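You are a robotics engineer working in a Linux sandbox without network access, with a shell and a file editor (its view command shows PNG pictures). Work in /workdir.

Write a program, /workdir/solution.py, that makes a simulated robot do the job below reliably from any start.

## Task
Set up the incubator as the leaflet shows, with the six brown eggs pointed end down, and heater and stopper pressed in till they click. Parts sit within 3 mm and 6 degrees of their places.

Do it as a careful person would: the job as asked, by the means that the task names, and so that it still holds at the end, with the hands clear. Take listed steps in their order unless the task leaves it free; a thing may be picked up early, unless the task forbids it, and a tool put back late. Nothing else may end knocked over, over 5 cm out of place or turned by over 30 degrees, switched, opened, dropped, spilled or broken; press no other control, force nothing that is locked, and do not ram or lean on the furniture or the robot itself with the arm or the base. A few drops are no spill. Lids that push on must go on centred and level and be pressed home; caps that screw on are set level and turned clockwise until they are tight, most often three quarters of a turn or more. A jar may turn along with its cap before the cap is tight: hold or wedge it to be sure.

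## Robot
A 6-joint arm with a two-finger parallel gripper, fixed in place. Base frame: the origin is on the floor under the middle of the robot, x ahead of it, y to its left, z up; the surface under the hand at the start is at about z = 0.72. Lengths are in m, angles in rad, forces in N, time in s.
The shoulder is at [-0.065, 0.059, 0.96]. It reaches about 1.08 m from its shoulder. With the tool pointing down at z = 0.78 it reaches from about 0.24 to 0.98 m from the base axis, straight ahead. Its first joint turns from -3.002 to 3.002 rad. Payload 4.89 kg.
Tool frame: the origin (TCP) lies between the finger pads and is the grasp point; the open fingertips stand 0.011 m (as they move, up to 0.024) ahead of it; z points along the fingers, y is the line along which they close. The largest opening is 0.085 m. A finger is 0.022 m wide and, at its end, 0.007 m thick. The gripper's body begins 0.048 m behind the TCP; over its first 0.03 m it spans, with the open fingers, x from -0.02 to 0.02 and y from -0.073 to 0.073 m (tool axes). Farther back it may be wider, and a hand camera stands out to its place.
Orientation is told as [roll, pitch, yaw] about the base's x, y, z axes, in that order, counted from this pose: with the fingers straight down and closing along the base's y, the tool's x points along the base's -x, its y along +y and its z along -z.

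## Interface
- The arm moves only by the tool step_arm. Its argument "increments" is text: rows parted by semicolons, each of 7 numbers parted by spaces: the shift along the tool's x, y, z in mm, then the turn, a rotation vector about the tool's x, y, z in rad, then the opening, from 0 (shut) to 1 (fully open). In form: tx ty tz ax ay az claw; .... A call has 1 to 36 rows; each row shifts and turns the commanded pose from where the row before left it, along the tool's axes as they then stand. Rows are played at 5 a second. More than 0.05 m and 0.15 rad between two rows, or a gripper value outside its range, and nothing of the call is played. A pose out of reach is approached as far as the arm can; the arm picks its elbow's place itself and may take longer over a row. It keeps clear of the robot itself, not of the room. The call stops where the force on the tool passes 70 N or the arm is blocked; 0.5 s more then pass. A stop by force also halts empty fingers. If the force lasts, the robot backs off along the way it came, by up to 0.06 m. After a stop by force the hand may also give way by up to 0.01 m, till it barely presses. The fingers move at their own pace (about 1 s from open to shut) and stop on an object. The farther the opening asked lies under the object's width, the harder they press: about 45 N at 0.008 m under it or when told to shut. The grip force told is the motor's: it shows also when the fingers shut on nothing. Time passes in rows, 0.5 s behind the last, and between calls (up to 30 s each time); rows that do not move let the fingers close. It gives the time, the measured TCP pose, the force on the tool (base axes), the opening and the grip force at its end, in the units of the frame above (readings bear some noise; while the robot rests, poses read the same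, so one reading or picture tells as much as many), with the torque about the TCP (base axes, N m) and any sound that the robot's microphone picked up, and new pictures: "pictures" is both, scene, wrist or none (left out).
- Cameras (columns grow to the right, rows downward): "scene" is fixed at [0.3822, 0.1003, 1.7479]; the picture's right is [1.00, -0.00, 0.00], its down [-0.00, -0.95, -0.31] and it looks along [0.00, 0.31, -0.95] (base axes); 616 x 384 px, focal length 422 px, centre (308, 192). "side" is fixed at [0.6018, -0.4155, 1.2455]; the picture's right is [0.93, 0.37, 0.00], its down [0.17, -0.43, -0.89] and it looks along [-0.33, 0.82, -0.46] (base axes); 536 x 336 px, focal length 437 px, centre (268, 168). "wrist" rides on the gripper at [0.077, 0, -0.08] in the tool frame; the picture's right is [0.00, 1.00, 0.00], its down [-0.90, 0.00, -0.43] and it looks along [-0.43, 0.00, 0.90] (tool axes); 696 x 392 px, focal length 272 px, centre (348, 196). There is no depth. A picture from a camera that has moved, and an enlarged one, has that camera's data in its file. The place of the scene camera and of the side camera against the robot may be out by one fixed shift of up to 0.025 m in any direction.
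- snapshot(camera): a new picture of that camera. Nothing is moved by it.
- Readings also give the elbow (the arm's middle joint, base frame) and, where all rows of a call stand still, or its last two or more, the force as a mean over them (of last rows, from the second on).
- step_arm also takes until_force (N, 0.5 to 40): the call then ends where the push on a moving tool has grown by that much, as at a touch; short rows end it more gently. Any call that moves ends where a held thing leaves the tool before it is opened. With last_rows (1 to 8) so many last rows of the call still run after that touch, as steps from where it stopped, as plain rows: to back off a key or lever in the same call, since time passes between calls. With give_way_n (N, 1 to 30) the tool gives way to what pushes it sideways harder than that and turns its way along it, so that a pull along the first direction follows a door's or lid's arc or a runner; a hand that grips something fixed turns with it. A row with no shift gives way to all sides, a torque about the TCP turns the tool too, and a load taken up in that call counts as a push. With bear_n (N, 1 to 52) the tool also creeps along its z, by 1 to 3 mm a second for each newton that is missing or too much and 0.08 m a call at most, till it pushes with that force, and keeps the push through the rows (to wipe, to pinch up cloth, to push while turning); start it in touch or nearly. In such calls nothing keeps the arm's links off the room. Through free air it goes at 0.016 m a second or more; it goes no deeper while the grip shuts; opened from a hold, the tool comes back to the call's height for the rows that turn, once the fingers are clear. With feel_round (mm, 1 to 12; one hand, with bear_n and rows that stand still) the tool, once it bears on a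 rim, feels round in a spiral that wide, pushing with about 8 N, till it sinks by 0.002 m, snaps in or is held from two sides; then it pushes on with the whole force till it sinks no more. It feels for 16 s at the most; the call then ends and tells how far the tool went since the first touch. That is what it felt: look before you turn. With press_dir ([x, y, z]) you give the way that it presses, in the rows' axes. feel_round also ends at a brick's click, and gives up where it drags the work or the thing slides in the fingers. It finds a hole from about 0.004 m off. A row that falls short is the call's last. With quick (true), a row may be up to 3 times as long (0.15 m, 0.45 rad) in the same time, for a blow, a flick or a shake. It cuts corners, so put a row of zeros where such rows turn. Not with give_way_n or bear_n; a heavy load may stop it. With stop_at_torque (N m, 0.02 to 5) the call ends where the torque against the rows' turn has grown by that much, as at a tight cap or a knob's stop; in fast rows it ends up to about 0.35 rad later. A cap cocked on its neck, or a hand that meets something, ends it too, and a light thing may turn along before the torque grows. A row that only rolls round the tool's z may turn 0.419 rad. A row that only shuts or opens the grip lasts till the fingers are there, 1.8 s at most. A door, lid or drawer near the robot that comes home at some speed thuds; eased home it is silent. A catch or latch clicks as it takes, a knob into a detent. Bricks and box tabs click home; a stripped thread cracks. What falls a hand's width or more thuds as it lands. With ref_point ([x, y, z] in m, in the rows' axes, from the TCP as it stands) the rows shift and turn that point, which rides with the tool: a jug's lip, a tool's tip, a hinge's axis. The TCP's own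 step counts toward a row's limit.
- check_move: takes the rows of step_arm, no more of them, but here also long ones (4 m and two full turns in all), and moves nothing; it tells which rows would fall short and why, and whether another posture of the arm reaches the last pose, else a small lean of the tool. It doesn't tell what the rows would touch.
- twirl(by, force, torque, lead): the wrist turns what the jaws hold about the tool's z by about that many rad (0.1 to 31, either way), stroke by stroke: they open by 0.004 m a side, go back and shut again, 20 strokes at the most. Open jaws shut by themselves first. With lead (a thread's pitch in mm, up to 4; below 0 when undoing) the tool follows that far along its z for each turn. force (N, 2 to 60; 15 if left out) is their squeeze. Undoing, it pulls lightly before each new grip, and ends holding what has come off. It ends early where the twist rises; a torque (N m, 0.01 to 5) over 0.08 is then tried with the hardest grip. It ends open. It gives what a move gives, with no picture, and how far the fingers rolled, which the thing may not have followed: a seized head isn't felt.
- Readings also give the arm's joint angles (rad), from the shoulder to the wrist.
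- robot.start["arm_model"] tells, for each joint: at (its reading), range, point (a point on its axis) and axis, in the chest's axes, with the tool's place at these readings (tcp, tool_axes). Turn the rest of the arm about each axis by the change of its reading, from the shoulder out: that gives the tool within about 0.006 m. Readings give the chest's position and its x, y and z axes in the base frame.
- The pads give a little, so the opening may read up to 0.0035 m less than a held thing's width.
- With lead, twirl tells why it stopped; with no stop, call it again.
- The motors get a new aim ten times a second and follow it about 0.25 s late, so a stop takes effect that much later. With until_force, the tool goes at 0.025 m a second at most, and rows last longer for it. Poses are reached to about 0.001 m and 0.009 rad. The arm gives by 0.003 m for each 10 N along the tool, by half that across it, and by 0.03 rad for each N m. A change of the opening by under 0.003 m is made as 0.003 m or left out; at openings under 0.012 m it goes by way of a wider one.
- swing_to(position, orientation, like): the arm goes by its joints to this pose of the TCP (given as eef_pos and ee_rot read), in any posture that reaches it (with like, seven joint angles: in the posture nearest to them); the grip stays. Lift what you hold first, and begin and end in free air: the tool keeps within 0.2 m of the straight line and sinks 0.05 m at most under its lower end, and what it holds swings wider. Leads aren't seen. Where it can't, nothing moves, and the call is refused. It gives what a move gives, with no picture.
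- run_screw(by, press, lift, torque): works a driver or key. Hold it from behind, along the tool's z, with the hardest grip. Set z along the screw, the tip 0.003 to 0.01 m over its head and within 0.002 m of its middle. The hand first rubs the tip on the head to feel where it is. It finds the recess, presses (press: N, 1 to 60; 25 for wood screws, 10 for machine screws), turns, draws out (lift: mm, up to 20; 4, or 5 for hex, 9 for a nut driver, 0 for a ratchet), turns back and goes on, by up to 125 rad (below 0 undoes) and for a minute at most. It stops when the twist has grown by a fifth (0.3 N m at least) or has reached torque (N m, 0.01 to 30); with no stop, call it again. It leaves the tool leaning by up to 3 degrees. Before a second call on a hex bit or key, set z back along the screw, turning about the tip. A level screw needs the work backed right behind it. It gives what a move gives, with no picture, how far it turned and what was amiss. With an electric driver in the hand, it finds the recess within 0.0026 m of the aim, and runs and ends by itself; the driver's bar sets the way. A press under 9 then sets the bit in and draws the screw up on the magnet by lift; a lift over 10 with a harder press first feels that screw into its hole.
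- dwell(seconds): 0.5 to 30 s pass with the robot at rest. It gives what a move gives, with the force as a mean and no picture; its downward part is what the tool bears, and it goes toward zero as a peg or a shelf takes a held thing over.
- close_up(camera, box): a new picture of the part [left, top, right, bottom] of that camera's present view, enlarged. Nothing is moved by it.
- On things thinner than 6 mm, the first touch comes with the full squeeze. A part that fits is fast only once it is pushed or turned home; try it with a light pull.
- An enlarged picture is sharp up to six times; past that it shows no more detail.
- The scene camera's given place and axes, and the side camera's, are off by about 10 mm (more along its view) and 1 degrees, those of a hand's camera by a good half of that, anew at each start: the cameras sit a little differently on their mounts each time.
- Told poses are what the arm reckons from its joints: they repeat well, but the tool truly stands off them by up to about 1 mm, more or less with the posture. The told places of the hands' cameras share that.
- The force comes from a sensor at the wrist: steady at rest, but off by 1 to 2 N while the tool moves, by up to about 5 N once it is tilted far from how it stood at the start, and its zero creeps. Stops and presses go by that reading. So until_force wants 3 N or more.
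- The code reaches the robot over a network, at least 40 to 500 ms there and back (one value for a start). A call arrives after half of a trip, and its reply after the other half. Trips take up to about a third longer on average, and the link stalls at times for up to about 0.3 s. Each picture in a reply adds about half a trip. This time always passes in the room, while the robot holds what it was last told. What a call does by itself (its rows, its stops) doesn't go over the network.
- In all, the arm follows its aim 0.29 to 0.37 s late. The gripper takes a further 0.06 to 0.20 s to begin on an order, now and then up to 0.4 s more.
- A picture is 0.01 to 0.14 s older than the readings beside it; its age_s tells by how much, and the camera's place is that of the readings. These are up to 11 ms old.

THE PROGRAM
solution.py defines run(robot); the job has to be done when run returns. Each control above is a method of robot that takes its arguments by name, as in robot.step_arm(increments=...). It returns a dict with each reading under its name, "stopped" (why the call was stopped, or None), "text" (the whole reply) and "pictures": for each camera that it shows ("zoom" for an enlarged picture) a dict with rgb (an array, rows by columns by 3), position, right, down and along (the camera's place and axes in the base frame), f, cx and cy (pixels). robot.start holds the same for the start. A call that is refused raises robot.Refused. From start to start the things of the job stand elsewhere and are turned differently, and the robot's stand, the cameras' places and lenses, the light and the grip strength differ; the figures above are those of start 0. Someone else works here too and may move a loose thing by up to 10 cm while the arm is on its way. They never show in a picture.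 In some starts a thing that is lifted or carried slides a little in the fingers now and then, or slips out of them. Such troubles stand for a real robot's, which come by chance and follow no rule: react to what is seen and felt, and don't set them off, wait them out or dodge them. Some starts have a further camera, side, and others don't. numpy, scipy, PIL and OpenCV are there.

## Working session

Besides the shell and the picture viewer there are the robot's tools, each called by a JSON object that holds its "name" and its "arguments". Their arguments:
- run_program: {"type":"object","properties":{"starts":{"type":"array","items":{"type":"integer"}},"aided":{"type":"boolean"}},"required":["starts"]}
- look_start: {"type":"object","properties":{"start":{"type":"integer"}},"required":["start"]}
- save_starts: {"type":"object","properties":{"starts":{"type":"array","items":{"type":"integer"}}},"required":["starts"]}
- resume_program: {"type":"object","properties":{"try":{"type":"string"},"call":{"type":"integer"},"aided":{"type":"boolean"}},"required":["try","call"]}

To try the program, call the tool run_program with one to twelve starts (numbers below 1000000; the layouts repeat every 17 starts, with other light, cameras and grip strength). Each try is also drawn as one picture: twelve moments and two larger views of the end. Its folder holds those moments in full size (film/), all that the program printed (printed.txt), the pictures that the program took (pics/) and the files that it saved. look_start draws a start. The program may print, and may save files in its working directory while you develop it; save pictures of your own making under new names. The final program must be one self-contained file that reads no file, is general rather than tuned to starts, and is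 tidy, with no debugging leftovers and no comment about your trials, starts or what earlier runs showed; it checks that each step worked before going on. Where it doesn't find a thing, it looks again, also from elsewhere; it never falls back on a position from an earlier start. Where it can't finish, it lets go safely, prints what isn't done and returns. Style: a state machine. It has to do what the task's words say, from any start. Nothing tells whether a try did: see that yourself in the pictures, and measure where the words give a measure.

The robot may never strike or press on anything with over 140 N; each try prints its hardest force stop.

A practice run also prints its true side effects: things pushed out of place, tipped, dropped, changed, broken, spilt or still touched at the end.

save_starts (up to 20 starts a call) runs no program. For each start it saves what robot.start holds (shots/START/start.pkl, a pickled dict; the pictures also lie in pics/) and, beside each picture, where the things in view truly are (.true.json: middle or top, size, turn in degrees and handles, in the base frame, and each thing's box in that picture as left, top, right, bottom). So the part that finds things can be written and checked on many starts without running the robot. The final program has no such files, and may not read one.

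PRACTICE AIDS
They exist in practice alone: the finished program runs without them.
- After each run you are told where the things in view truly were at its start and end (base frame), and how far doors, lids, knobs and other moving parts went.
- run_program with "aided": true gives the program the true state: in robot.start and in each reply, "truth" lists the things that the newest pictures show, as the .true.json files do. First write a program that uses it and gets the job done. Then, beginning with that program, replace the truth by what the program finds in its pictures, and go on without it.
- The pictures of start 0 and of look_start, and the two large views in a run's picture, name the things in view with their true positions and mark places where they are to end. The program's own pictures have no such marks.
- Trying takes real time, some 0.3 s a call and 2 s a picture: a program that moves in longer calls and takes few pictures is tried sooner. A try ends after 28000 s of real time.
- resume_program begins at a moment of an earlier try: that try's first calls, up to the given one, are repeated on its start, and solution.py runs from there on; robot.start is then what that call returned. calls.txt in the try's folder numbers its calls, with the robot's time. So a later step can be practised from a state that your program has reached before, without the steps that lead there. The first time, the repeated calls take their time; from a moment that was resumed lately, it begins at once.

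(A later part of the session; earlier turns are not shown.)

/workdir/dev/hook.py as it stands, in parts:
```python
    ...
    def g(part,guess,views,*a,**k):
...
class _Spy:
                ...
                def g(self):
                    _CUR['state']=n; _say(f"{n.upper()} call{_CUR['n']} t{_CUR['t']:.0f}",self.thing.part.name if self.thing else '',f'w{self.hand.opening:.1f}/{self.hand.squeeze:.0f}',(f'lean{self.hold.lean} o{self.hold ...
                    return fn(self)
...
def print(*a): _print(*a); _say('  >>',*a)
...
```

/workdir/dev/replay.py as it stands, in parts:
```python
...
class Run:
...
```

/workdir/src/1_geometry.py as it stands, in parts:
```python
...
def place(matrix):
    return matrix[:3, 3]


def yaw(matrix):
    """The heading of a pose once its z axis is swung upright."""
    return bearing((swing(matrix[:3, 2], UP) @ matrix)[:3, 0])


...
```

```bash
cd /workdir && cat dev/sab.py dev/hook.py dev/replay.py; wc -l runs/035_start1*/log.txt; grep -n -i -B3 -A3 "not where\|SAB" runs/035_start117/log.txt | cut -c1-220 | head -120
```

```text
# ---- dev only: drop things on purpose.  _SAB = {part name: (stage, nth grasp)}; stage lift / mid / hover
_GR=Counter()
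def _drop(job,why):
    h=job.hand; w=h.asked
    _say('  !! SABOTAGE',why,job.thing.part.name,place(h.pose)); _print('!! drop',why,job.thing.part.name)
    h.grip(min(85,job.hold.grip.width+25)); h.grip(w)
    raise Trouble(Motion.LOST.value)
_g0=Job.grasp; _c0=Job.carry
def _g(self):
    r=_g0(self)
    if r is State.CARRY:
        _GR[self.thing.part.name]+=1
        if _SAB.get(self.thing.part.name)==('lift',_GR[self.thing.part.name]): _drop(self,'lift')
    return r
def _c(self):
    n=self.thing.part.name; s=_SAB.get(n,('',0))
    if s[1]==_GR[n] and s[0]=='mid':
        _SAB.pop(n); self.go(raised(self.hand.aim,45)); _drop(self,'mid')
    r=_c0(self)
    if s[1]==_GR[n] and s[0]=='hover' and r is State.INSERT:
        _SAB.pop(n); _drop(self,'hover')
    return r
Job.grasp=_g; Job.carry=_c
_c1=Job.carry
def _c2(self):
    n=self.thing.part.name; s=_SAB.get(n,('',0))
    if s[1]==_GR[n] and s[0]=='base':
        _SAB.pop(n); b=self.bench; _print('!! fake base move',n); _say('  !! FAKE BASE')
        b.carry_along(b.base,shift(*s[2][:2])@b.base.at@turn(z=s[2][2]))
    return _c1(self)
Job.carry=_c2


# ---- dev only
import pickle as _pk, time as _tm, traceback as _tb
np.set_printoptions(precision=2,suppress=True,linewidth=200)
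_LOG=[]; _VIEWS={}; _CUR={'state':'','t':0,'n':0,'truth':{}}
def _say(*a):
    open('log.txt','a').write(' '.join(str(x) for x in a)+'\n')
def _vkey(v):
    if not hasattr(v,'_k'):
        v._k=len(_VIEWS); _VIEWS[v._k]=dict(png=cv2.imencode('.png',v.rgb.astype(np.uint8))[1],f=v.focal,cx=v.centre[0]+.5,cy=v.centre[1]+.5,frame=v.frame)
    _VIEWS[v._k].update(camera=v.camera,hand=[(s.rings,s.blocks,a) for s,a in v.hand]); return v._k
_depth=[0]
def _wrapfit(fn,name):
    def g(part,guess,views,*a,**k):
        _depth[0]+=1
        leeway,reach,others=(a+((),))[:3] if name=='fit' else (None,)+(a+((),))[:2]
        try: f=fn(part,guess,views,*a,**k)
        finally: _depth[0]-=1
        if _depth[0]==0:
            g0=guess[0] if isinstance(guess,list) else guess
            _LOG.append(dict(state=_CUR['state'],part=part.name,guess=guess,views=[_vkey(v) for v in views],leeway=leeway,reach=reach,others=[(s.rings,s.blocks,a) for s,a in others],at=f.at,support=f.support,n=_CUR['n']))
            if _CUR['state'] not in('survey','find_base','calibrate'):
                _say(f'   fit#{len(_LOG)-1} {part.name} sup {f.support:.2f} seen {f.seen:.2f} at',apply(f.at,part.solid.middle),'moved',apply(f.at,part.solid.middle)-apply(g0,part.solid.middle),f'tilt {tilt(f.at):.1f} turned',turn_vector(f.at@inv(g0)))
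        return f
    return g
fit_edges=_wrapfit(fit_edges,"fit"); settle=_wrapfit(settle,"settle"); refit=_wrapfit(refit,"fit")
_sits=Bench.sits
def _s(self,thing):
    r=_sits(self,thing)
    if self.of_kind(STEP_OF[thing.part].host,True) and self.over_base(thing.middle):
        o,t,w=self.misfit(thing); _say('   sits',thing.part.name,r,o,f'tilt {t:.1f} twist {w:.1f}')
    return r
Bench.sits=_s
_de=Job.dial_error
def _d(self):
    r=_de(self); _say('   dial',r); return r
Job.dial_error=_d
_follow=Load.follow
def _f(self,view,tool):
    h0=self.held; _depth[0]+=1; seen=[]; g=globals(); bo=g['best_of']
    def spy(x):
        r=bo(x); seen.append(r); return r
    g['best_of']=spy
    try: r=_follow(self,view,tool)
    finally: g['best_of']=bo; _depth[0]-=1
    _LOG.append(dict(state='load',part=self.part.name,guess=tool@h0,views=[_vkey(view)],leeway=None,reach=0,others=[],at=tool@self.held,support=0,n=_CUR['n'],tool=tool))
    m=self.part.solid.middle
    _say(f'   load#{len(_LOG)-1}',*[f'[{f.support:.2f} {apply(inv(tool)@f.at,m)-apply(h0,m)} {turn_vector(inv(tool)@f.at@inv(h0))[1]:.1f}]' for f in seen],f'slide {r:.1f}')
    return r
Load.follow=_f
class _Spy:
    def __init__(s,r): s._r=r; s.start=r.start; s.Refused=r.Refused
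    def __getattr__(s,name):
        def call(**k):
            r=getattr(s._r,name)(**k); _CUR['n']+=1
            if 'time' in r: _CUR['t']=r['time']
            if r.get('truth'): _CUR['truth']=r['truth']
            if name!='step_arm' and r.get('heard'): _say('   heard',name,r['heard'])
            if name=='step_arm':
                odd=[l for l in r['text'].split('\n') if not l.startswith(('time','eef_pos','ee_rot','force:','wrist_torque','gripper_width','finger_force','joint angles','elbow','chest','mean force','joints allow'))]
                opts={a:b for a,b in k.items() if a!='increments'}
                if r['stopped'] or opts or any(w in r['text'] for w in('heard','reach')): _say(f"   call{_CUR['n']} t{r['time']:.0f}",opts,'pos',1000*np.array(r['eef_pos']),'F',r['force'],f"w{1000*r['gripper_width']:.1f}/{r['finger_force']:.0f}",'|'.join(odd).replace('the force on the tool changed by as much as was asked; the commanded pose now lies on the row\'s line, as far along as the tool got','F')[:400])
            return r
        return call
def _states():
    for st in State:
        n=st.name.lower()
        if hasattr(Job,n):
            def mk(fn,n):
                def g(self):
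                    _CUR['state']=n; _say(f"{n.upper()} call{_CUR['n']} t{_CUR['t']:.0f}",self.thing.part.name if self.thing else '',f'w{self.hand.opening:.1f}/{self.hand.squeeze:.0f}',(f'lean{self.hold.lean} o{self.hold.opening} g{self.hold.grip.width}/{self.hold.grip.depth}' if n=='grasp' else ''))
                    return fn(self)
                return g
            setattr(Job,n,mk(getattr(Job,n),n))
_states(); _run=run; _print=print
def print(*a): _print(*a); _say('  >>',*a)
def run(robot):
    try: _run(_Spy(robot))
    except Exception: print(_tb.format_exc())
    finally:
        if _CUR['truth']: print('TRUTH',[(t['name'].split()[-1],t.get('tilt')) for t in _CUR['truth']])
        _pk.dump((_LOG,_VIEWS),open('fits.pkl','wb'))
exec(open('/workdir/dev/off.py').read())
PARTS={p.name:p for p in [*NAMES.values(),HOOP,LEAFLET]}
def solid_of(r,b): return Solid(r,b)
class Run:
    def __init__(s,name):
        s.dir=sorted(glob.glob(f'/workdir/runs/*{name}'))[-1]; s.log,s.raw=pickle.load(open(s.dir+'/fits.pkl','rb'))
    def view(s,k):
        r=s.raw[k]; v=View(dict(r,rgb=cv2.imdecode(r['png'],1)),r['frame'],hand=[(solid_of(a,b),c) for a,b,c in r['hand']]); v.camera=r['camera']; return v
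    def fit(s,i):
        f=dict(s.log[i]); f['views']=[s.view(k) for k in f['views']]; f['others']=[(solid_of(a,b),c) for a,b,c in f['others']]; f['part']=PARTS[f['part']]; return types.SimpleNamespace(**f)
def overlay(f,at=None,part=None):
    part=part or f.part; at=f.at if at is None else at; ims=[]
    for v in f.views:
        im=v.rgb.astype(np.uint8).copy(); t=Trace(part,at,v,f.others)
        if len(t.points):
            t.match(at,.5); miss,_=t.misses(apply(at,t.points)); ok=(t.weights>0)&(abs(miss)<max(.35,.8/t.scale))
            for p,o in zip(t.pixels,ok): cv2.circle(im,(int(round(p[0]*16)),int(round(p[1]*16))),20,(0,255,0) if o else (255,0,0),-1,cv2.LINE_AA,4)
        ims.append(im)
    return ims
if __name__=='__main__' and len(sys.argv)>2 and sys.argv[0].endswith('replay.py'):
    r=Run(sys.argv[1]); ims=[im for i in sys.argv[2:] for im in overlay(r.fit(int(i)))]
    sheet(ims,2 if len(ims)<=4 else 3,scale=1 if len(ims)<=4 else .8)
  714 runs/035_start111/log.txt
  563 runs/035_start117/log.txt
 1277 total
15-INSERT call44 t63 water pot w55.9/16 
16-   load#51 [0.86 [-0.   -0.07  0.48] 0.0] [0.86 [-0.61 -0.07  0.76] -0.0] slide 0.5
17-   fit#52 base sup 0.12 seen 0.62 at [469.59 509.16 742.48] moved [ 1.36 -1.57  0.03] tilt 0.2 turned [-0.  -0.   0.3]
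18:  >> insert: the base is not where it was
19-RECOVER call46 t63 water pot w55.9/16 
20-SURVEY call47 t66 water pot w55.9/17 
21-CARRY call59 t76 water pot w55.9/17 
--
78-   fit#132 egg carrier sup 0.95 seen 0.80 at [647.65 449.3  738.65] moved [-0.01 -0.11 -0.25] tilt 0.0 turned [-0.    0.    0.01]
79-   call148 t225 {'until_force': 5} pos [647.8 449.  755.5] F [0.5, -0.1, 1.1] w43.9/0 
80-CARRY call151 t230 egg carrier w29.9/37 
81:  !! SABOTAGE hover egg carrier [429.9 567.3 877.5]
82-  >> carry: the part has slipped out of the fingers
83-RECOVER call155 t237 egg carrier w22.4/0 
84-SURVEY call157 t241 egg carrier w44.5/0 
--
166-INSERT call276 t412 egg w40.3/22 
167-   load#203 [0.88 [-0.    0.35  0.57] -0.0] [1.00 [-1.65  0.35  1.8 ] 2.7] slide 3.6
168-   fit#204 base sup 0.09 seen 0.39 at [394.93 577.49 742.5 ] moved [ 1.4  -2.3  -0.01] tilt 0.0 turned [ 0.   -0.   -0.05]
169:  >> insert: the base is not where it was
170-RECOVER call278 t412 egg w40.3/22 
171-SURVEY call279 t415 egg w40.3/22 
172-CARRY call291 t426 egg w40.3/22 
--
174-INSERT call294 t440 egg w40.3/22 
175-   load#232 [1.00 [ 0.   -0.01  0.04] 0.0] [1.00 [-0.28  0.    0.35] 1.0] slide 0.0
176-   fit#233 base sup 0.07 seen 0.30 at [394.72 579.5  742.5 ] moved [ 1.18 -0.28 -0.01] tilt 0.0 turned [-0.   -0.   -0.02]
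177:  >> insert: the base is not where it was
178-RECOVER call296 t440 egg w40.3/22 
179-SURVEY call297 t443 egg w40.3/21 
180-CARRY call309 t454 egg w40.3/22 
--
182-INSERT call312 t469 egg w40.3/22 
183-   load#256 [1.00 [-0.   -0.02 -0.  ] 0.0] [1.00 [-0.29 -0.    0.29] 1.0] slide 0.0
184-   fit#257 base sup 0.07 seen 0.30 at [394.06 579.14 742.49] moved [ 0.52 -0.64 -0.02] tilt 0.0 turned [-0.    0.   -0.03]
185:  >> insert: the base is not where it was
186-RECOVER call314 t469 egg w40.3/22 
187-SURVEY call315 t472 egg w40.3/22 
188-CARRY call327 t483 egg w40.3/22 
--
207-INSERT call354 t531 egg w41.1/22 
208-   load#290 [0.98 [-0.    0.24  0.24] -0.0] [1.00 [-1.34  0.3   1.37] 3.0] slide 0.3
209-   fit#291 base sup 0.07 seen 0.39 at [393.67 578.71 742.57] moved [ 0.14 -1.08  0.06] tilt 0.0 turned [0.   0.   0.18]
210:  >> insert: the base is not where it was
211-RECOVER call356 t531 egg w41.1/22 
212-SURVEY call357 t534 egg w41.1/22 
213-CARRY call369 t546 egg w41.1/22 
--
215-INSERT call372 t558 egg w41.1/22 
216-   load#318 [0.96 [-0.   -0.02  0.08] -0.0] [0.98 [-1.44  0.06  1.29] 3.5] slide 0.1
217-   fit#319 base sup 0.12 seen 0.28 at [396.23 575.58 742.52] moved [ 2.69 -4.21  0.  ] tilt 0.0 turned [ 0.    0.   -0.11]
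218:  >> insert: the base is not where it was
219-RECOVER call374 t558 egg w41.1/22 
220-SURVEY call375 t561 egg w41.1/22 
221-CARRY call387 t572 egg w41.1/22 
--
223-INSERT call390 t584 egg w41.1/22 
224-   load#342 [1.00 [-0.    0.04 -0.07] -0.0] [0.98 [-1.2   0.07  0.96] 2.8] slide 0.1
225-   fit#343 base sup 0.08 seen 0.39 at [393.56 578.52 742.53] moved [ 0.02 -1.26  0.01] tilt 0.0 turned [0.   0.   0.16]
226:  >> insert: the base is not where it was
227-RECOVER call392 t584 egg w41.1/22 
228-SURVEY call393 t587 egg w41.1/22 
229-CARRY call405 t599 egg w41.1/22 
--
247-INSERT call429 t646 egg w40.8/22 
248-   load#376 [0.94 [-0.    0.43  0.3 ] -0.0] [0.98 [-1.27  0.47  1.26] 2.6] slide 0.5
249-   fit#377 base sup 0.07 seen 0.40 at [393.48 578.64 742.55] moved [-0.06 -1.15  0.04] tilt 0.0 turned [0.   0.   0.11]
250:  >> insert: the base is not where it was
251-RECOVER call431 t646 egg w40.8/22 
252-SURVEY call432 t650 egg w40.8/22 
253-CARRY call444 t662 egg w40.8/22 
--
255-INSERT call447 t676 egg w40.8/22 
256-   load#405 [0.89 [-0.   -0.    0.02] -0.0] [1.00 [-1.37  0.04  1.15] 2.9] slide 3.1
257-   fit#406 base sup 0.13 seen 0.27 at [396.68 576.63 742.5 ] moved [ 3.15 -3.16 -0.01] tilt 0.0 turned [-0.   -0.   -0.09]
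258:  >> insert: the base is not where it was
259-RECOVER call449 t676 egg w40.8/22 
260-SURVEY call450 t678 egg w40.8/22 
261-CARRY call462 t690 egg w40.8/22 
--
263-INSERT call465 t704 egg w40.8/21 
264-   load#433 [0.98 [-0.   -0.03 -0.04] 0.0] [0.98 [ 0.01 -0.03 -0.03] 0.1] slide 0.0
265-   fit#434 base sup 0.07 seen 0.37 at [396.1  578.14 742.47] moved [ 2.56 -1.65 -0.04] tilt 0.0 turned [-0.   -0.   -0.06]
266:  >> insert: the base is not where it was
267-RECOVER call467 t704 egg w40.8/21 
268-SURVEY call468 t707 egg w40.8/22 
269-CARRY call480 t718 egg w40.8/22 
--
288-INSERT call505 t765 egg w40.3/22 
289-   load#468 [0.94 [-0.    0.    0.59] -0.0] [1.00 [-1.43  0.02  1.86] 3.4] slide 0.6
290-   fit#469 base sup 0.12 seen 0.28 at [395.52 575.63 742.6 ] moved [ 1.98 -4.15  0.09] tilt 0.0 turned [ 0.    0.   -0.12]
291:  >> insert: the base is not where it was
292-RECOVER call507 t765 egg w40.3/22 
293-SURVEY call508 t768 egg w40.3/22 
294-CARRY call520 t780 egg w40.3/22 
--
296-INSERT call523 t795 egg w40.3/21 
297-   load#497 [0.96 [-0.    0.05 -0.07] -0.0] [1.00 [-1.31  0.01  1.12] 3.0] slide 0.1
298-   fit#498 base sup 0.11 seen 0.39 at [395.25 577.24 742.54] moved [ 1.71 -2.55  0.02] tilt 0.0 turned [-0.   0.  -0.3]
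299:  >> insert: the base is not where it was
300-RECOVER call525 t795 egg w40.3/21 
301-SURVEY call526 t798 egg w40.3/22 
302-CARRY call538 t810 egg w40.3/22 
--
304-INSERT call541 t822 egg w40.3/22 
305-   load#524 [0.94 [-0.   -0.    0.06] -0.0] [1.00 [-1.39 -0.04  1.31] 3.3] slide 0.1
306-   fit#525 base sup 0.11 seen 0.28 at [395.78 575.73 742.54] moved [ 2.25 -4.06  0.03] tilt 0.0 turned [ 0.  -0.  -0.1]
307:  >> insert: the base is not where it was
308-RECOVER call543 t822 egg w40.3/22 
309-SURVEY call544 t825 egg w40.3/22 
310-CARRY call556 t837 egg w40.3/22 
--
329-INSERT call581 t881 egg w41.1/22 
330-   load#558 [0.96 [-0.    0.42  0.62] -0.0] [0.98 [-1.27  0.41  1.7 ] 2.8] slide 0.7
331-   fit#559 base sup 0.07 seen 0.39 at [393.51 578.86 742.54] moved [-0.02 -0.93  0.02] tilt 0.0 turned [0.   0.   0.02]
332:  >> insert: the base is not where it was
333-RECOVER call583 t881 egg w41.1/22 
334-SURVEY call584 t884 egg w41.1/22 
335-CARRY call596 t898 egg w41.1/22 
--
```

```bash
cd /workdir && cat src/4_vision.py src/5_search.py
```

```text
# ---------------------------------------------------------------------------- pictures

class View:
    """One picture.  Its camera stands at frame @ mount; hand lists the bodies that ride with it."""

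    def __init__(self, picture, frame, mount=np.eye(4), hand=()):
        self.rgb = np.asarray(picture["rgb"], np.float32)
        self.smooth = cv2.GaussianBlur(self.rgb, (0, 0), 0.9)
        self.size = np.array(self.rgb.shape[1::-1])
        self.focal = picture["f"]
        self.centre = np.array([picture["cx"], picture["cy"]]) - 0.5
        self.frame, self.camera, self.hand = frame, frame @ mount, hand

    @property
    def eye(self):
        return place(self.camera)

    def project(self, points):
        local = (points - self.eye) @ self.camera[:3, :3]
        return self.centre + self.focal * local[..., :2] / np.maximum(local[..., 2:], 1.0)

    def scale(self, point):
        """Pixels for each mm at this point."""
        return self.focal / max(1.0, np.dot(point - self.eye, self.camera[:3, 2]))

    def shows(self, pixels, margin=2):
        return ((pixels > margin) & (pixels < self.size - 1 - margin)).all(-1)

    def sample(self, image, pixels):
        pixels = pixels.astype(np.float32)
        return cv2.remap(image, pixels[..., 0], pixels[..., 1], cv2.INTER_LINEAR, borderMode=cv2.BORDER_REPLICATE)


def told_frame(picture):
    axes = np.array([picture["right"], picture["down"], picture["along"]]).T
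    return pose(1000 * np.array(picture["position"]), Rotation.from_matrix(axes).as_matrix())


class Eye:
    """The camera on the hand.  Its mount is counted from the TCP, along the camera's told axes."""

    def __init__(self, robot, hand):
        self.robot, self.hand = robot, hand
        self.lens = robot.start["pictures"]["wrist"]
        told = told_frame(self.lens)
        self.axes = pose(rotation=(inv(hand.pose) @ told)[:3, :3])
        self.mount = pose((place(told) - place(hand.pose)) @ told[:3, :3])

    @property
    def on_tool(self):
        return self.axes @ self.mount

    def view(self, picture):
        frame = pose(place(self.hand.pose), told_frame(picture)[:3, :3])
        return View(picture, frame, self.mount, [(gripper(round(self.hand.opening)), self.hand.pose)])

    def snapshot(self):
        return self.view(self.robot.snapshot(camera="wrist")["pictures"]["wrist"])

    def close_up(self, points):
        """An enlarged picture that just holds these points."""
        size = np.array(np.shape(self.lens["rgb"])[1::-1])
        local = apply(inv(self.hand.pose @ self.on_tool), points)
        pixels = np.clip(size / 2 + self.lens["f"] * local[:, :2] / np.maximum(local[:, 2:], 1.0), 0, size)
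        half = size / 2 * np.clip((np.ptp(pixels, axis=0) / size).max(), 1 / 6, 0.99)
        middle = np.clip((pixels.min(0) + pixels.max(0)) / 2, half, size - half)
        box = [int(value) for value in (*(middle - half), *(middle + half))]
        return self.view(self.robot.close_up(camera="wrist", box=box)["pictures"]["zoom"])

    def looking_at(self, point, distance, heading, slant=0.0, lean=0.0):
        """The tool's pose, leaning forward by lean, from which the camera sees a point slant from the vertical."""
        rotation = turn(z=heading) @ turn(y=-lean) @ DOWN
        ray = np.array([sin(slant) * cos(heading), sin(slant) * sin(heading), -cos(slant)])
        return pose(point - distance * ray - apply(rotation, place(self.on_tool))) @ rotation


# ------------------------------------------------------------------------ edge fitting

def in_sight(points, eye, own, others):
    """Which points the eye sees past their own body and other bodies, each a (solid, pose) pair."""
    rays = unit(eye - points)
    clear = np.ones(len(points), bool)
    for (solid, at), margin in [(body, -0.4) for body in own] + [(body, 1.0) for body in others]:
        start, way = apply(inv(at), points), rays @ at[:3, :3]
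        along = np.maximum(((solid.middle - start) * way).sum(1), 0)
        near = np.flatnonzero(clear & (norm(start + along[:, None] * way - solid.middle, axis=1) < solid.radius + 2))
        run = np.maximum(along[near] - solid.radius - 2, 1.5)
        for _ in range(24):
            if not len(near):
                break
            distance = solid.distance(start[near] + run[:, None] * way[near])
            clear[near[distance < margin]] = False
            run = run + np.maximum(distance, 1.5)
            alive = (distance >= margin) & (run < along[near] + solid.radius)
            near, run = near[alive], run[alive]
    return clear


class Trace:
    """A part's visible edge points in one view, and the edges of the picture that go with them."""

    def __init__(self, part, at, view, others):
        self.view = view
        curves = part.edges(apply(inv(at), view.eye))
        points = np.vstack([curve for curve, _ in curves])
        tangents = np.vstack([np.gradient(curve, axis=0) for curve, _ in curves])
        senses = np.vstack([np.broadcast_to(sense, curve.shape) for curve, sense in curves])
        world = apply(at, points)
        keep = view.shows(view.project(world))
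        own = [(part.solid, at)] if part.hides_itself else []
        keep[keep] = in_sight(world[keep], view.eye, own, [*others, *view.hand])
        self.share_seen = keep.mean()
        self.points, self.tangents, self.senses = points[keep], tangents[keep], senses[keep]
        self.scale = view.scale(apply(at, part.solid.middle))

    def strengths(self, at, span):
        """The strength of fitting edges along each point's normal, up to span pixels either way."""
        self.pixels = self.view.project(apply(at, self.points))
        along = unit(self.view.project(apply(at, self.points + 0.01 * self.tangents)) - self.pixels)
        self.normals = np.c_[along[:, 1], -along[:, 0]]
        offsets = np.arange(-span - 8, span + 9)
        across = self.pixels[:, None] + offsets[:, None] * self.normals[:, None]
        sideways = along[:, None] * np.clip(0.5 * self.scale, 0.8, 3)
        colours = sum(self.view.sample(self.view.smooth, across + side * sideways) for side in (-1, 0, 1)) / 3
        slope = colours[:, 2:] - colours[:, :-2]
        change, shading = slope[:, 6:-6], (slope[:, :-12] + slope[:, 12:]) / 2
        strength = np.minimum(norm(change, axis=2), 1.5 * norm(change - shading, axis=2)) / (colours[:, 7:-7].mean(2) + 40)
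        return np.where((change * self.senses[:, None]).sum(2) < 0, 0, strength), offsets[7:-7]

    def slide(self, at, reach):
        """The shift in pixels, of up to reach mm, that lays the whole outline best on edges."""
        span = int(np.ceil(reach * self.scale))
        strength, offsets = self.strengths(at, int(1.42 * span) + 1)
        strength = cv2.blur(np.sqrt(np.clip(strength - 0.02, 0, 0.2)).astype(np.float32), (3, 1))
        steps = np.linspace(-span, span, min(2 * span + 1, 41))
        shifts = np.stack(np.meshgrid(steps, steps), -1).reshape(-1, 2)
        columns = np.rint(self.normals @ shifts.T - offsets[0]).astype(int)
        score = np.take_along_axis(strength, columns, 1).mean(0)
        return shifts[np.argmax(score * (1 - 0.1 * (shifts ** 2).sum(1) / span ** 2))]

    def match(self, at, reach, slide=np.zeros(2)):
        """Pair each point with the most likely edge within reach mm."""
        spread = max(1.5, reach * self.scale)
        strength, offsets = self.strengths(at, int(np.ceil(spread + norm(slide))))
        before, middle, after = strength[:, :-2], strength[:, 1:-1], strength[:, 2:]
        miss = (offsets[1:-1] - (self.normals @ slide)[:, None]) / spread
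        peaks = (middle >= after) & (middle > before) & (middle > 0.03) & (np.abs(miss) <= 1.3)
        score = peaks * np.sqrt(middle) * np.exp(-miss ** 2)
        rows, best = np.arange(len(score)), score.argmax(1)
        a, b, c = before[rows, best], middle[rows, best], after[rows, best]
        offset = offsets[1:-1][best] + np.clip(0.5 * (a - c) / np.minimum(a - 2 * b + c, -1e-9), -0.5, 0.5)
        self.targets = self.pixels + offset[:, None] * self.normals
        self.weights = peaks[rows, best] * np.minimum(1, b / 0.1)

    def misses(self, world):
        """How far the points lie off their edges, in mm, and the gradient of that."""
        view, axes = self.view, self.view.camera[:3, :3]
        local = (world - view.eye) @ axes
        miss = ((view.project(world) - self.targets) * self.normals).sum(1)
        slope = np.c_[self.normals, -(self.normals * local[:, :2]).sum(1) / local[:, 2]] * view.focal / local[:, 2:]
        return miss / self.scale, slope @ axes.T / self.scale


@dataclass
class Fit:
    """A measured pose, the share of the part's visible edges that bear it out, and the share that was visible."""
    at: np.ndarray
    support: float = 0.0
    seen: float = 0.0
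    mount: np.ndarray = None


def leeway(shifts, turns, axes=np.eye(3)):
    """The weights of a belief that a pose is out by about so much along and about some axes."""
    return block_diag(*[axes @ np.diag(np.square(1 / spreads)) @ axes.T
                        for spreads in (np.array(shifts, float), np.radians(turns))])


FAIR_SUPPORT, GOOD_SUPPORT = 0.42, 0.55
STANDING_STILL = leeway((2, 2, 0.2), (0.02, 0.02, 0.5))
ROCKING = leeway((2, 2, 0.2), (1.5, 1.5, 1.5))
SHIFTED = leeway((15, 15, 0.2), (0.02, 0.02, 5))
RESTING = leeway((6, 6, 2), (0.02, 0.02, 8))
LEANING = leeway((6, 6, 3), (6, 6, 8))


def fit_edges(part, guess, views, belief, reach=4.0, others=(), mount=None):
    """Refine a part's pose on the edges that lie within reach of it in some views.

    With mount, the mount of the hand's camera is refined along with it.  Each view is
    also let shift a little, as the arm stands slightly off its told poses.
    """
    belief = block_diag(belief, np.eye(3 * len(views)) / 0.25 ** 2)
    if mount is not None:
        belief = block_diag(belief, leeway((10, 10, 10), (2, 2, 2)))
        for view in views:
            view.camera = view.frame @ mount
    state, at = np.zeros(len(belief)), guess
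    pivot = apply(guess, part.solid.middle)
    for stage, window in enumerate((max(1.0, 0.35 * reach), max(1.0, 0.2 * reach), 0.8, 0.5, 0.4)):
        drifts = state[6:6 + 3 * len(views)].reshape(-1, 3)
        if stage in (0, 1, 3):
            traces = [Trace(part, at, view, others) for view in views]
        live = [(k, trace) for k, trace in enumerate(traces) if len(trace.points) >= 8]
        if not live:
            return Fit(guess, mount=mount)
        for k, trace in live:
            drifted = pose(drifts[k]) @ at
            trace.match(drifted, window, trace.slide(drifted, reach) if stage == 0 else np.zeros(2))
        for softness in ((8, 3, 1, 0.5) if stage == 0 else (0.6, 0.3, 0.3)):
            normal, gradient = belief.copy(), belief @ state
            for k, trace in live:
                world = apply(at, trace.points)
                miss, slope = trace.misses(world + state[6 + 3 * k:9 + 3 * k])
                rows = np.zeros((len(world), len(state)))
                rows[:, :3] = rows[:, 6 + 3 * k:9 + 3 * k] = slope
                rows[:, 3:6] = np.cross(world - pivot - state[:3], slope)
                if mount is not None:
                    axes = trace.view.camera[:3, :3]
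                    rows[:, -6:] = -np.c_[slope @ axes, np.cross(world - trace.view.eye, slope) @ axes]
                soft = max(softness * window, 0.5 / trace.scale)
                weight = trace.weights / (1 + (miss / soft) ** 2) / (0.2 ** 2 + trace.scale ** -2 / 2)
                normal += rows.T @ (rows * weight[:, None])
                gradient += rows.T @ (miss * weight)
            state = state - np.linalg.solve(normal, gradient)
            at = pose(pivot + state[:3]) @ turn(*np.degrees(state[3:6])) @ pose(-pivot) @ guess
            if mount is not None:
                refined = mount @ pose(state[-6:-3]) @ turn(*np.degrees(state[-3:]))
                for view in views:
                    view.camera = view.frame @ refined
    hits = []
    for k, trace in live:
        miss, _ = trace.misses(apply(at, trace.points) + state[6 + 3 * k:9 + 3 * k])
        hits.append((trace.weights > 0) & (np.abs(miss) < max(0.35, 0.8 / trace.scale)))
    return Fit(at, np.concatenate(hits).mean(), np.mean([trace.share_seen for trace in traces]),
               None if mount is None else refined)


def best_of(fits, doubt=lambda fit: 0.0):
    """The best supported of some fits; one that hides much more of the part than another counts for less."""
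    fits = list(fits)
    most_seen = max(fit.seen for fit in fits) + 1e-6
    return max(fits, key=lambda fit: fit.support * min(1.0, 1.6 * fit.seen / most_seen) - doubt(fit))


OPEN_TURNS = {BASE: range(0, 360, 6), CARRIER: range(0, 60, 10), SHAFT: (0, 20, 40), BOARD: (0, 180)}


def variants(part, guess):
    """The poses that a footprint leaves open."""
    if not 45 < tilt(guess) < 135:
        return [guess @ turn(z=angle) for angle in OPEN_TURNS.get(part, (0,))]
    middle = pose(apply(guess, part.solid.middle))
    return [guess, guess @ shift(z=-7), guess @ shift(z=7), middle @ turn(z=180) @ inv(middle) @ guess]


def rested(part, at, rests):
    """The pose turned about its middle into the nearest of some ways of resting."""
    up, middle = at[2, :3], pose(part.solid.middle)
    ups = [apply(turn(z=twist), rest[2, :3]) for rest in rests
           for twist in (np.arange(0, 360, part.period) if part.period else [bearing(up) - bearing(rest[2, :3])])]
    return at @ middle @ swing(max(ups, key=up.dot), up) @ inv(middle)


def refit(part, guesses, views, belief, reach, others=()):
    """The best fit from any of some guesses, polished."""
    fit = best_of(fit_edges(part, guess, views, belief, reach, others) for guess in guesses)
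    return best_of([fit, fit_edges(part, fit.at, views, belief, reach / 2, others)])


def settle(part, guesses, views, reach, others=(), leaning=()):
    """The best fit of a part that rests as in one of the guesses or, if the views show that it does, that leans."""
    fit = refit(part, guesses, views, RESTING, reach, others)
    if not leaning:
        return fit
    other = refit(part, [fit.at, *leaning], views, LEANING, reach, others)
    plain = len(views) > 1 and angle_between(other.at[:3, 2], fit.at[:3, 2]) > 3
    return best_of([fit, other], lambda each: (each is other) * (-0.01 if plain else 0.08))


# -------------------------------------------------------------- finding parts by colour

def ramp(value, zero, one):
    return np.clip((value - zero) / (one - zero), 0, 1)


def shades(view):
    """Redness, blueness and brightness of each pixel, on a log scale."""
    red, green, blue = np.moveaxis(np.log(view.smooth + 4), 2, 0)
    return np.dstack([red - green, blue - green, green])


def tint(view, colour, wood):
    """How much each pixel is of a colour, from 0 to 1, judged against the bench's wood."""
    red, blue, light = np.moveaxis(shades(view) - np.float32(wood), 2, 0)
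    glare = ramp(view.smooth[..., 0], 225, 250)         # on bright wood the red saturates first
    red = np.maximum(red, red * (1 - glare))
    yellow = ramp(-blue - 1.5 * red, 0.14, 0.24)
    bluish = ramp(blue - red, 0.7, 0.95)
    grey = ramp(blue - red, 0.1, 0.28) * (1 - bluish)
    wooden = np.float32(np.hypot(red, blue / (1.5 + 1.5 * glare * (colour == "pale"))) < 0.09)
    if colour == "pale":
        usual = cv2.GaussianBlur(light * wooden, (0, 0), 25) / (cv2.GaussianBlur(wooden, (0, 0), 25) + 1e-6)
        return NEUTRAL + wooden * np.clip(2.5 * (light - usual), -0.6, 0.6)
    return {"wood": wooden, "yellow": yellow, "blue": bluish, "grey": grey,
            "brown": ramp(red, 0.06, 0.11) * ramp(-blue, 0.05, 0.11) * ramp(red, 0.38, 0.3) * (1 - yellow),
            "white": grey * ramp(light, -0.55, -0.25),
            "black": ramp(light, -0.45, -0.75) * (1 - bluish) * (1 - yellow)}[colour]


def silhouette(size, outlines):
    """The union of the convex hulls of some sets of pixels."""
    mask = np.zeros(size[::-1], np.uint8)
    for pixels in outlines:
        cv2.fillConvexPoly(mask, cv2.convexHull(np.rint(8 * np.clip(pixels, -3000, 3000)).astype(np.int32)), 1, shift=3)
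    return mask


def grown(mask, pixels):
    size = 2 * int(round(pixels)) + 1
    return cv2.dilate(mask, cv2.getStructuringElement(cv2.MORPH_ELLIPSE, (size, size)))


def cover(view, bodies):
    """Which pixels of a view these bodies take up."""
    hulls = [apply(at, hull) for solid, at in bodies for hull in solid.hulls]
    ahead = [hull[(hull - view.eye) @ view.camera[:3, 2] > 5] for hull in hulls]
    return silhouette(view.size, [view.project(hull) for hull in ahead if len(hull)])


NEUTRAL = 0.25
FAINTEST_MATCH = 0.2


class Chart:
    """Views laid onto level planes over a patch of the bench, to find parts by their footprints."""
    PITCH = 1.5

    def __init__(self, views, frame, xs, ys, wood):
        self.views, self.frame, self.wood = views, frame, wood
        self.grid = np.stack(np.meshgrid(np.arange(*xs, self.PITCH), np.arange(*ys, self.PITCH), [0]), -1)[:, :, 0]
        self.free = [1 - grown(cover(view, view.hand), 4) for view in views]
        self.tints = {}

    def claim(self, thing, margin=2.5):
        """Leave out of further searches what this thing covers."""
        for view, free in zip(self.views, self.free):
            free &= 1 - grown(cover(view, [thing.body]), margin * min(4, view.scale(thing.middle)))

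    def layer(self, colour, level):
        if colour not in self.tints:
            self.tints[colour] = [tint(view, colour, self.wood) for view in self.views]
        points = apply(self.frame @ shift(z=level), self.grid)
        total, weights = 1e-3 * NEUTRAL, 1e-3
        for view, free, image in zip(self.views, self.free, self.tints[colour]):
            pixels = view.project(points)
            weight = view.shows(pixels) * view.sample(free, pixels) * unit(view.eye - points)[..., 2] ** 12
            total, weights = total + weight * view.sample(image, pixels), weights + weight
        return np.float32(total / weights)

    def stencil(self, part, rest):
        """Weights that add up a footprint's inner border and take off its surroundings."""
        hulls = [apply(rest, hull)[:, :2] / self.PITCH for hull in part.solid.hulls]
        border = np.clip(part.solid.radius / 5, 5, 14) / self.PITCH
        half = int(np.abs(np.vstack(hulls)).max() + border + 2)
        mask = silhouette((2 * half + 1,) * 2, [hull + half for hull in hulls])
        inside, around = mask & grown(1 - mask, part.border / self.PITCH), grown(mask, border) - mask
        return np.float32(inside / inside.sum() - around / around.sum())

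    def scores(self, part, rest):
        """For each cell, how well the resting part fits there, and its pose about that cell."""
        middle = apply(rest, part.solid.middle)
        layer = self.layer(part.colour, part.level if part.level and tilt(rest) < 45 else middle[2]) - NEUTRAL
        span = (-30, 30) if part is LEAFLET else (0, 360 if tilt(rest) > 20 else 180 if part.period == 180 else 1)
        headings = np.arange(*span, np.clip(350 / part.solid.radius, 3, 15))
        poses = np.array([turn(z=heading) @ shift(-middle[0], -middle[1]) @ rest for heading in headings])
        best, which = np.full(layer.shape, -1, np.float32), np.zeros(layer.shape, int)
        for index, at in enumerate(poses):
            score = cv2.filter2D(layer, -1, self.stencil(part, at), borderType=cv2.BORDER_CONSTANT)
            which[score > best] = index
            best = np.maximum(best, score)
        return best, lambda cell: self.frame @ pose(self.grid[cell]) @ poses[which[cell]]

    def candidates(self, part, rests=(UPRIGHT,), allowed=True):
        """Likely spots, the best first: a score, and a guess for each way that the part may rest."""
        maps = [self.scores(part, rest) for rest in rests]
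        top = np.max([scores for scores, _ in maps], axis=0) * allowed
        while top.max() > FAINTEST_MATCH:
            distance = norm(self.grid - self.grid.reshape(-1, 3)[top.argmax()], axis=2)
            cells = [np.unravel_index((scores - (distance > 6)).argmax(), top.shape) for scores, _ in maps]
            yield top.max(), [guess(cell) for cell, (_, guess) in zip(cells, maps)]
            top[distance < part.solid.radius] = 0


def dial_heading(view, at):
    """The heading of an upright thermometer, from its dial's ticks and needle; None if they do not show."""
    def darkness(radii):
        spots = np.stack([circle(radius, 0, count=720) for radius in radii]) + apply(at, 72 * UP)
        green = np.log(view.sample(view.smooth, view.project(spots))[..., 1].mean(0) + 4)
        return np.median(green) - green

    def along(profile, angles):
        return np.mean([np.roll(profile, -round(2 * angle)) for angle in angles], axis=0)

    scale = darkness((12.2, 12.8, 13.4))
    ticks = along(scale, np.add.outer(DIAL_TICKS, np.arange(-2, 2.1, 0.5)).ravel())
    needle = along(darkness((5, 6, 7, 8)), DIAL_NEEDLE + np.arange(-8, 8.1, 0.5))
    best = np.argmax(ticks - along(scale, DIAL_GAP).clip(0) / 2 + needle)
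    return best / 2 if ticks[best] > 0.05 else None
```

```bash
cd /workdir && cat > t.py <<'E'
exec(open('dev/replay.py').read().split("if __name__")[0])
r=Run('035_start117')
for i in range(203,233):
    f=r.log[i]; g=f['guess']; g=g[0] if isinstance(g,list) else g
    print(i,f['state'],f['part'],f"{f['support']:.2f}",place(f['at']).round(1),round(yaw(f['at']),1),place(g).round(1),round(yaw(g),1),f['views'])
E
python3 t.py; sed -n 150,166p runs/035_start117/log.txt | cut -c1-200
```

```text
203 load egg 0.00 [444.5 544.5 808.3] -8.0 [444.7 544.1 810.1] -8.0 [70]
204 insert base 0.09 [411.  589.4 718.5] -53.5 [409.6 591.7 718.5] -53.5 [71]
205 survey base 0.13 [408.3 589.  718.5] -53.4 [409.6 591.7 718.5] -53.5 [72, 73, 74, 75]
206 survey leaflet 1.00 [569.9 712.7 718.9] -41.9 [568.6 711.5 718.4] -42.0 [72, 73, 74, 75]
207 survey leaflet 0.00 [225.6 345.8 718.4] -45.0 [225.6 345.8 718.4] -45.0 [72, 73, 74, 75]
208 survey leaflet 0.28 [313.1 629.2 718.4] -60.1 [312.1 628.6 718.4] -60.0 [72, 73, 74, 75]
209 survey dome 0.82 [325.3 782.  718.5] -49.2 [328.1 781.  718.4] -45.0 [72, 73, 74, 75]
210 survey dome 0.21 [ 45.6 840.2 718.1] -43.5 [ 45.9 832.  718.4] -45.0 [72, 73, 74, 75]
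211 survey iron hoop 0.86 [ 62.3 821.3 718.4] -42.1 [ 64.  820.4 718.4] -45.0 [72, 73, 74, 75]
212 survey iron hoop 0.50 [452.7 549.6 719. ] -44.0 [445.7 552.9 718.4] -45.0 [72, 73, 74, 75]
213 survey iron hoop 0.12 [248.5 370.5 716.2] -48.3 [247.3 369.5 718.4] -45.0 [72, 73, 74, 75]
214 survey heater 0.71 [185.2 604.5 726.2] -46.6 [181.6 596.5 718.4] -45.0 [72, 73, 74, 75]
215 survey heater 0.30 [385.2 485.5 716.6] -46.0 [392.6 480.8 718.4] -45.0 [72, 73, 74, 75]
216 survey heater 0.25 [523.5 542.1 717.4] -44.4 [530.6 544.4 718.4] -45.0 [72, 73, 74, 75]
217 survey stopper 0.83 [226.6 651.  718.7] -45.0 [227.2 650.6 718.4] -45.0 [72, 73, 74, 75]
218 survey egg 0.82 [530.9 360.7 726.3] -40.9 [531.5 358.8 718.4] -45.0 [72, 73, 74, 75]
219 survey egg 0.92 [484.2 407.5 726.9] -45.7 [482.8 407.6 718.4] -45.0 [72, 73, 74, 75]
220 survey egg 0.41 [161.8 935.3 732.9] 80.2 [169.  963.5 718.4] -45.0 [72, 73, 74, 75]
221 survey egg 0.62 [496.2 566.8 735.1] 55.7 [512.5 590.  718.4] -45.0 [72, 73, 74, 75]
222 survey egg 0.25 [860.4 447.6 736.4] -139.3 [829.6 440.4 718.4] -45.0 [72, 73, 74, 75]
223 survey thermometer 0.70 [535.6 673.5 734.9] -42.9 [537.6 667.5 735.4] -36.2 [72, 73, 74, 75]
224 survey thermometer 0.54 [630.7 584.9 734.9] 137.3 [631.5 579.7 735.4] 130.8 [72, 73, 74, 75]
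225 survey thermometer 0.46 [500.9 498.3 735.5] 68.3 [525.6 565.4 735.4] -114.9 [72, 73, 74, 75]
226 survey thermometer 0.39 [326.5 409.  732. ] 45.3 [381.  404.7 735.4] 122.0 [72, 73, 74, 75]
227 survey parts board 0.84 [205.1 625.9 718.1] -44.9 [205.  626.2 718.4] -45.0 [72, 73, 74, 75]
228 survey parts board 0.30 [492.6 341.2 719.3] 135.1 [493.4 341.8 718.4] -45.0 [72, 73, 74, 75]
229 survey parts board 0.29 [118.1 712.7 717.7] 135.0 [113.8 711.1 718.4] -42.0 [72, 73, 74, 75]
230 survey egg stand 0.73 [507.1 337.4 717.3] -45.0 [507.1 336.5 718.4] -45.0 [72, 73, 74, 75]
231 survey egg stand 0.11 [189.4 631.1 715.6] -45.0 [188.  628.3 718.4] -45.0 [72, 73, 74, 75]
232 load egg 0.00 [445.7 543.8 810.6] -38.2 [445.7 543.8 810.6] -38.2 [76]
VERIFY call257 t391 egg w50.4/0 
   fit#196 base sup 0.91 seen 0.26 at [415.35 552.67 742.51] moved [ 0.17  0.12 -0.01] tilt 0.0 turned [-0.    0.    0.01]
   fit#197 egg carrier sup 0.82 seen 0.44 at [428.89 567.77 775.61] moved [-0.69  1.08  0.12] tilt 3.4 turned [-2.39 -2.37  0.07]
   fit#198 egg sup 0.99 seen 0.95 at [385.83 610.69 783.54] moved [-1.55  1.25 -4.1 ] tilt 3.8 turned [-2.89 -2.45 -0.43]
   sits egg True [-1.98 -0.21 -4.1 ] tilt 3.8 twist 0.0
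CHOOSE call262 t393 egg w85.3/0 
INSPECT call262 t393 egg w85.3/0 
   fit#199 egg sup 1.00 seen 1.00 at [366.99 336.7  746.59] moved [-0.18 -0.   -0.19] tilt 0.0 turned [ 0.   -0.   -0.28]
   fit#200 egg sup 1.00 seen 1.00 at [367.   336.7  746.58] moved [-0.49  0.    6.15] tilt 0.1 turned [ 12.88 -90.18 -83.45]
GRASP call266 t397 egg w85.3/0 lean0 o56 g41.6/6
   call269 t401 {'until_force': 10} pos [366.9 336.4 810.7] F [-0.4, -0.6, 0.5] w55.9/0 
   fit#201 egg sup 1.00 seen 1.00 at [367.13 336.6  747.32] moved [ 0.14 -0.09  0.73] tilt 0.0 turned [-0.    0.   -3.37]
   fit#202 egg sup 0.98 seen 1.00 at [367.4  336.6  747.08] moved [ 0.27 -0.01 -0.24] tilt 0.0 turned [-0.    0.    1.75]
   call271 t405 {'until_force': 5} pos [367.  336.6 766.4] F [0.3, -1.0, 1.3] w55.9/0 
  !! FAKE BASE
CARRY call274 t410 egg w40.3/21 
INSERT call276 t412 egg w40.3/22 
```

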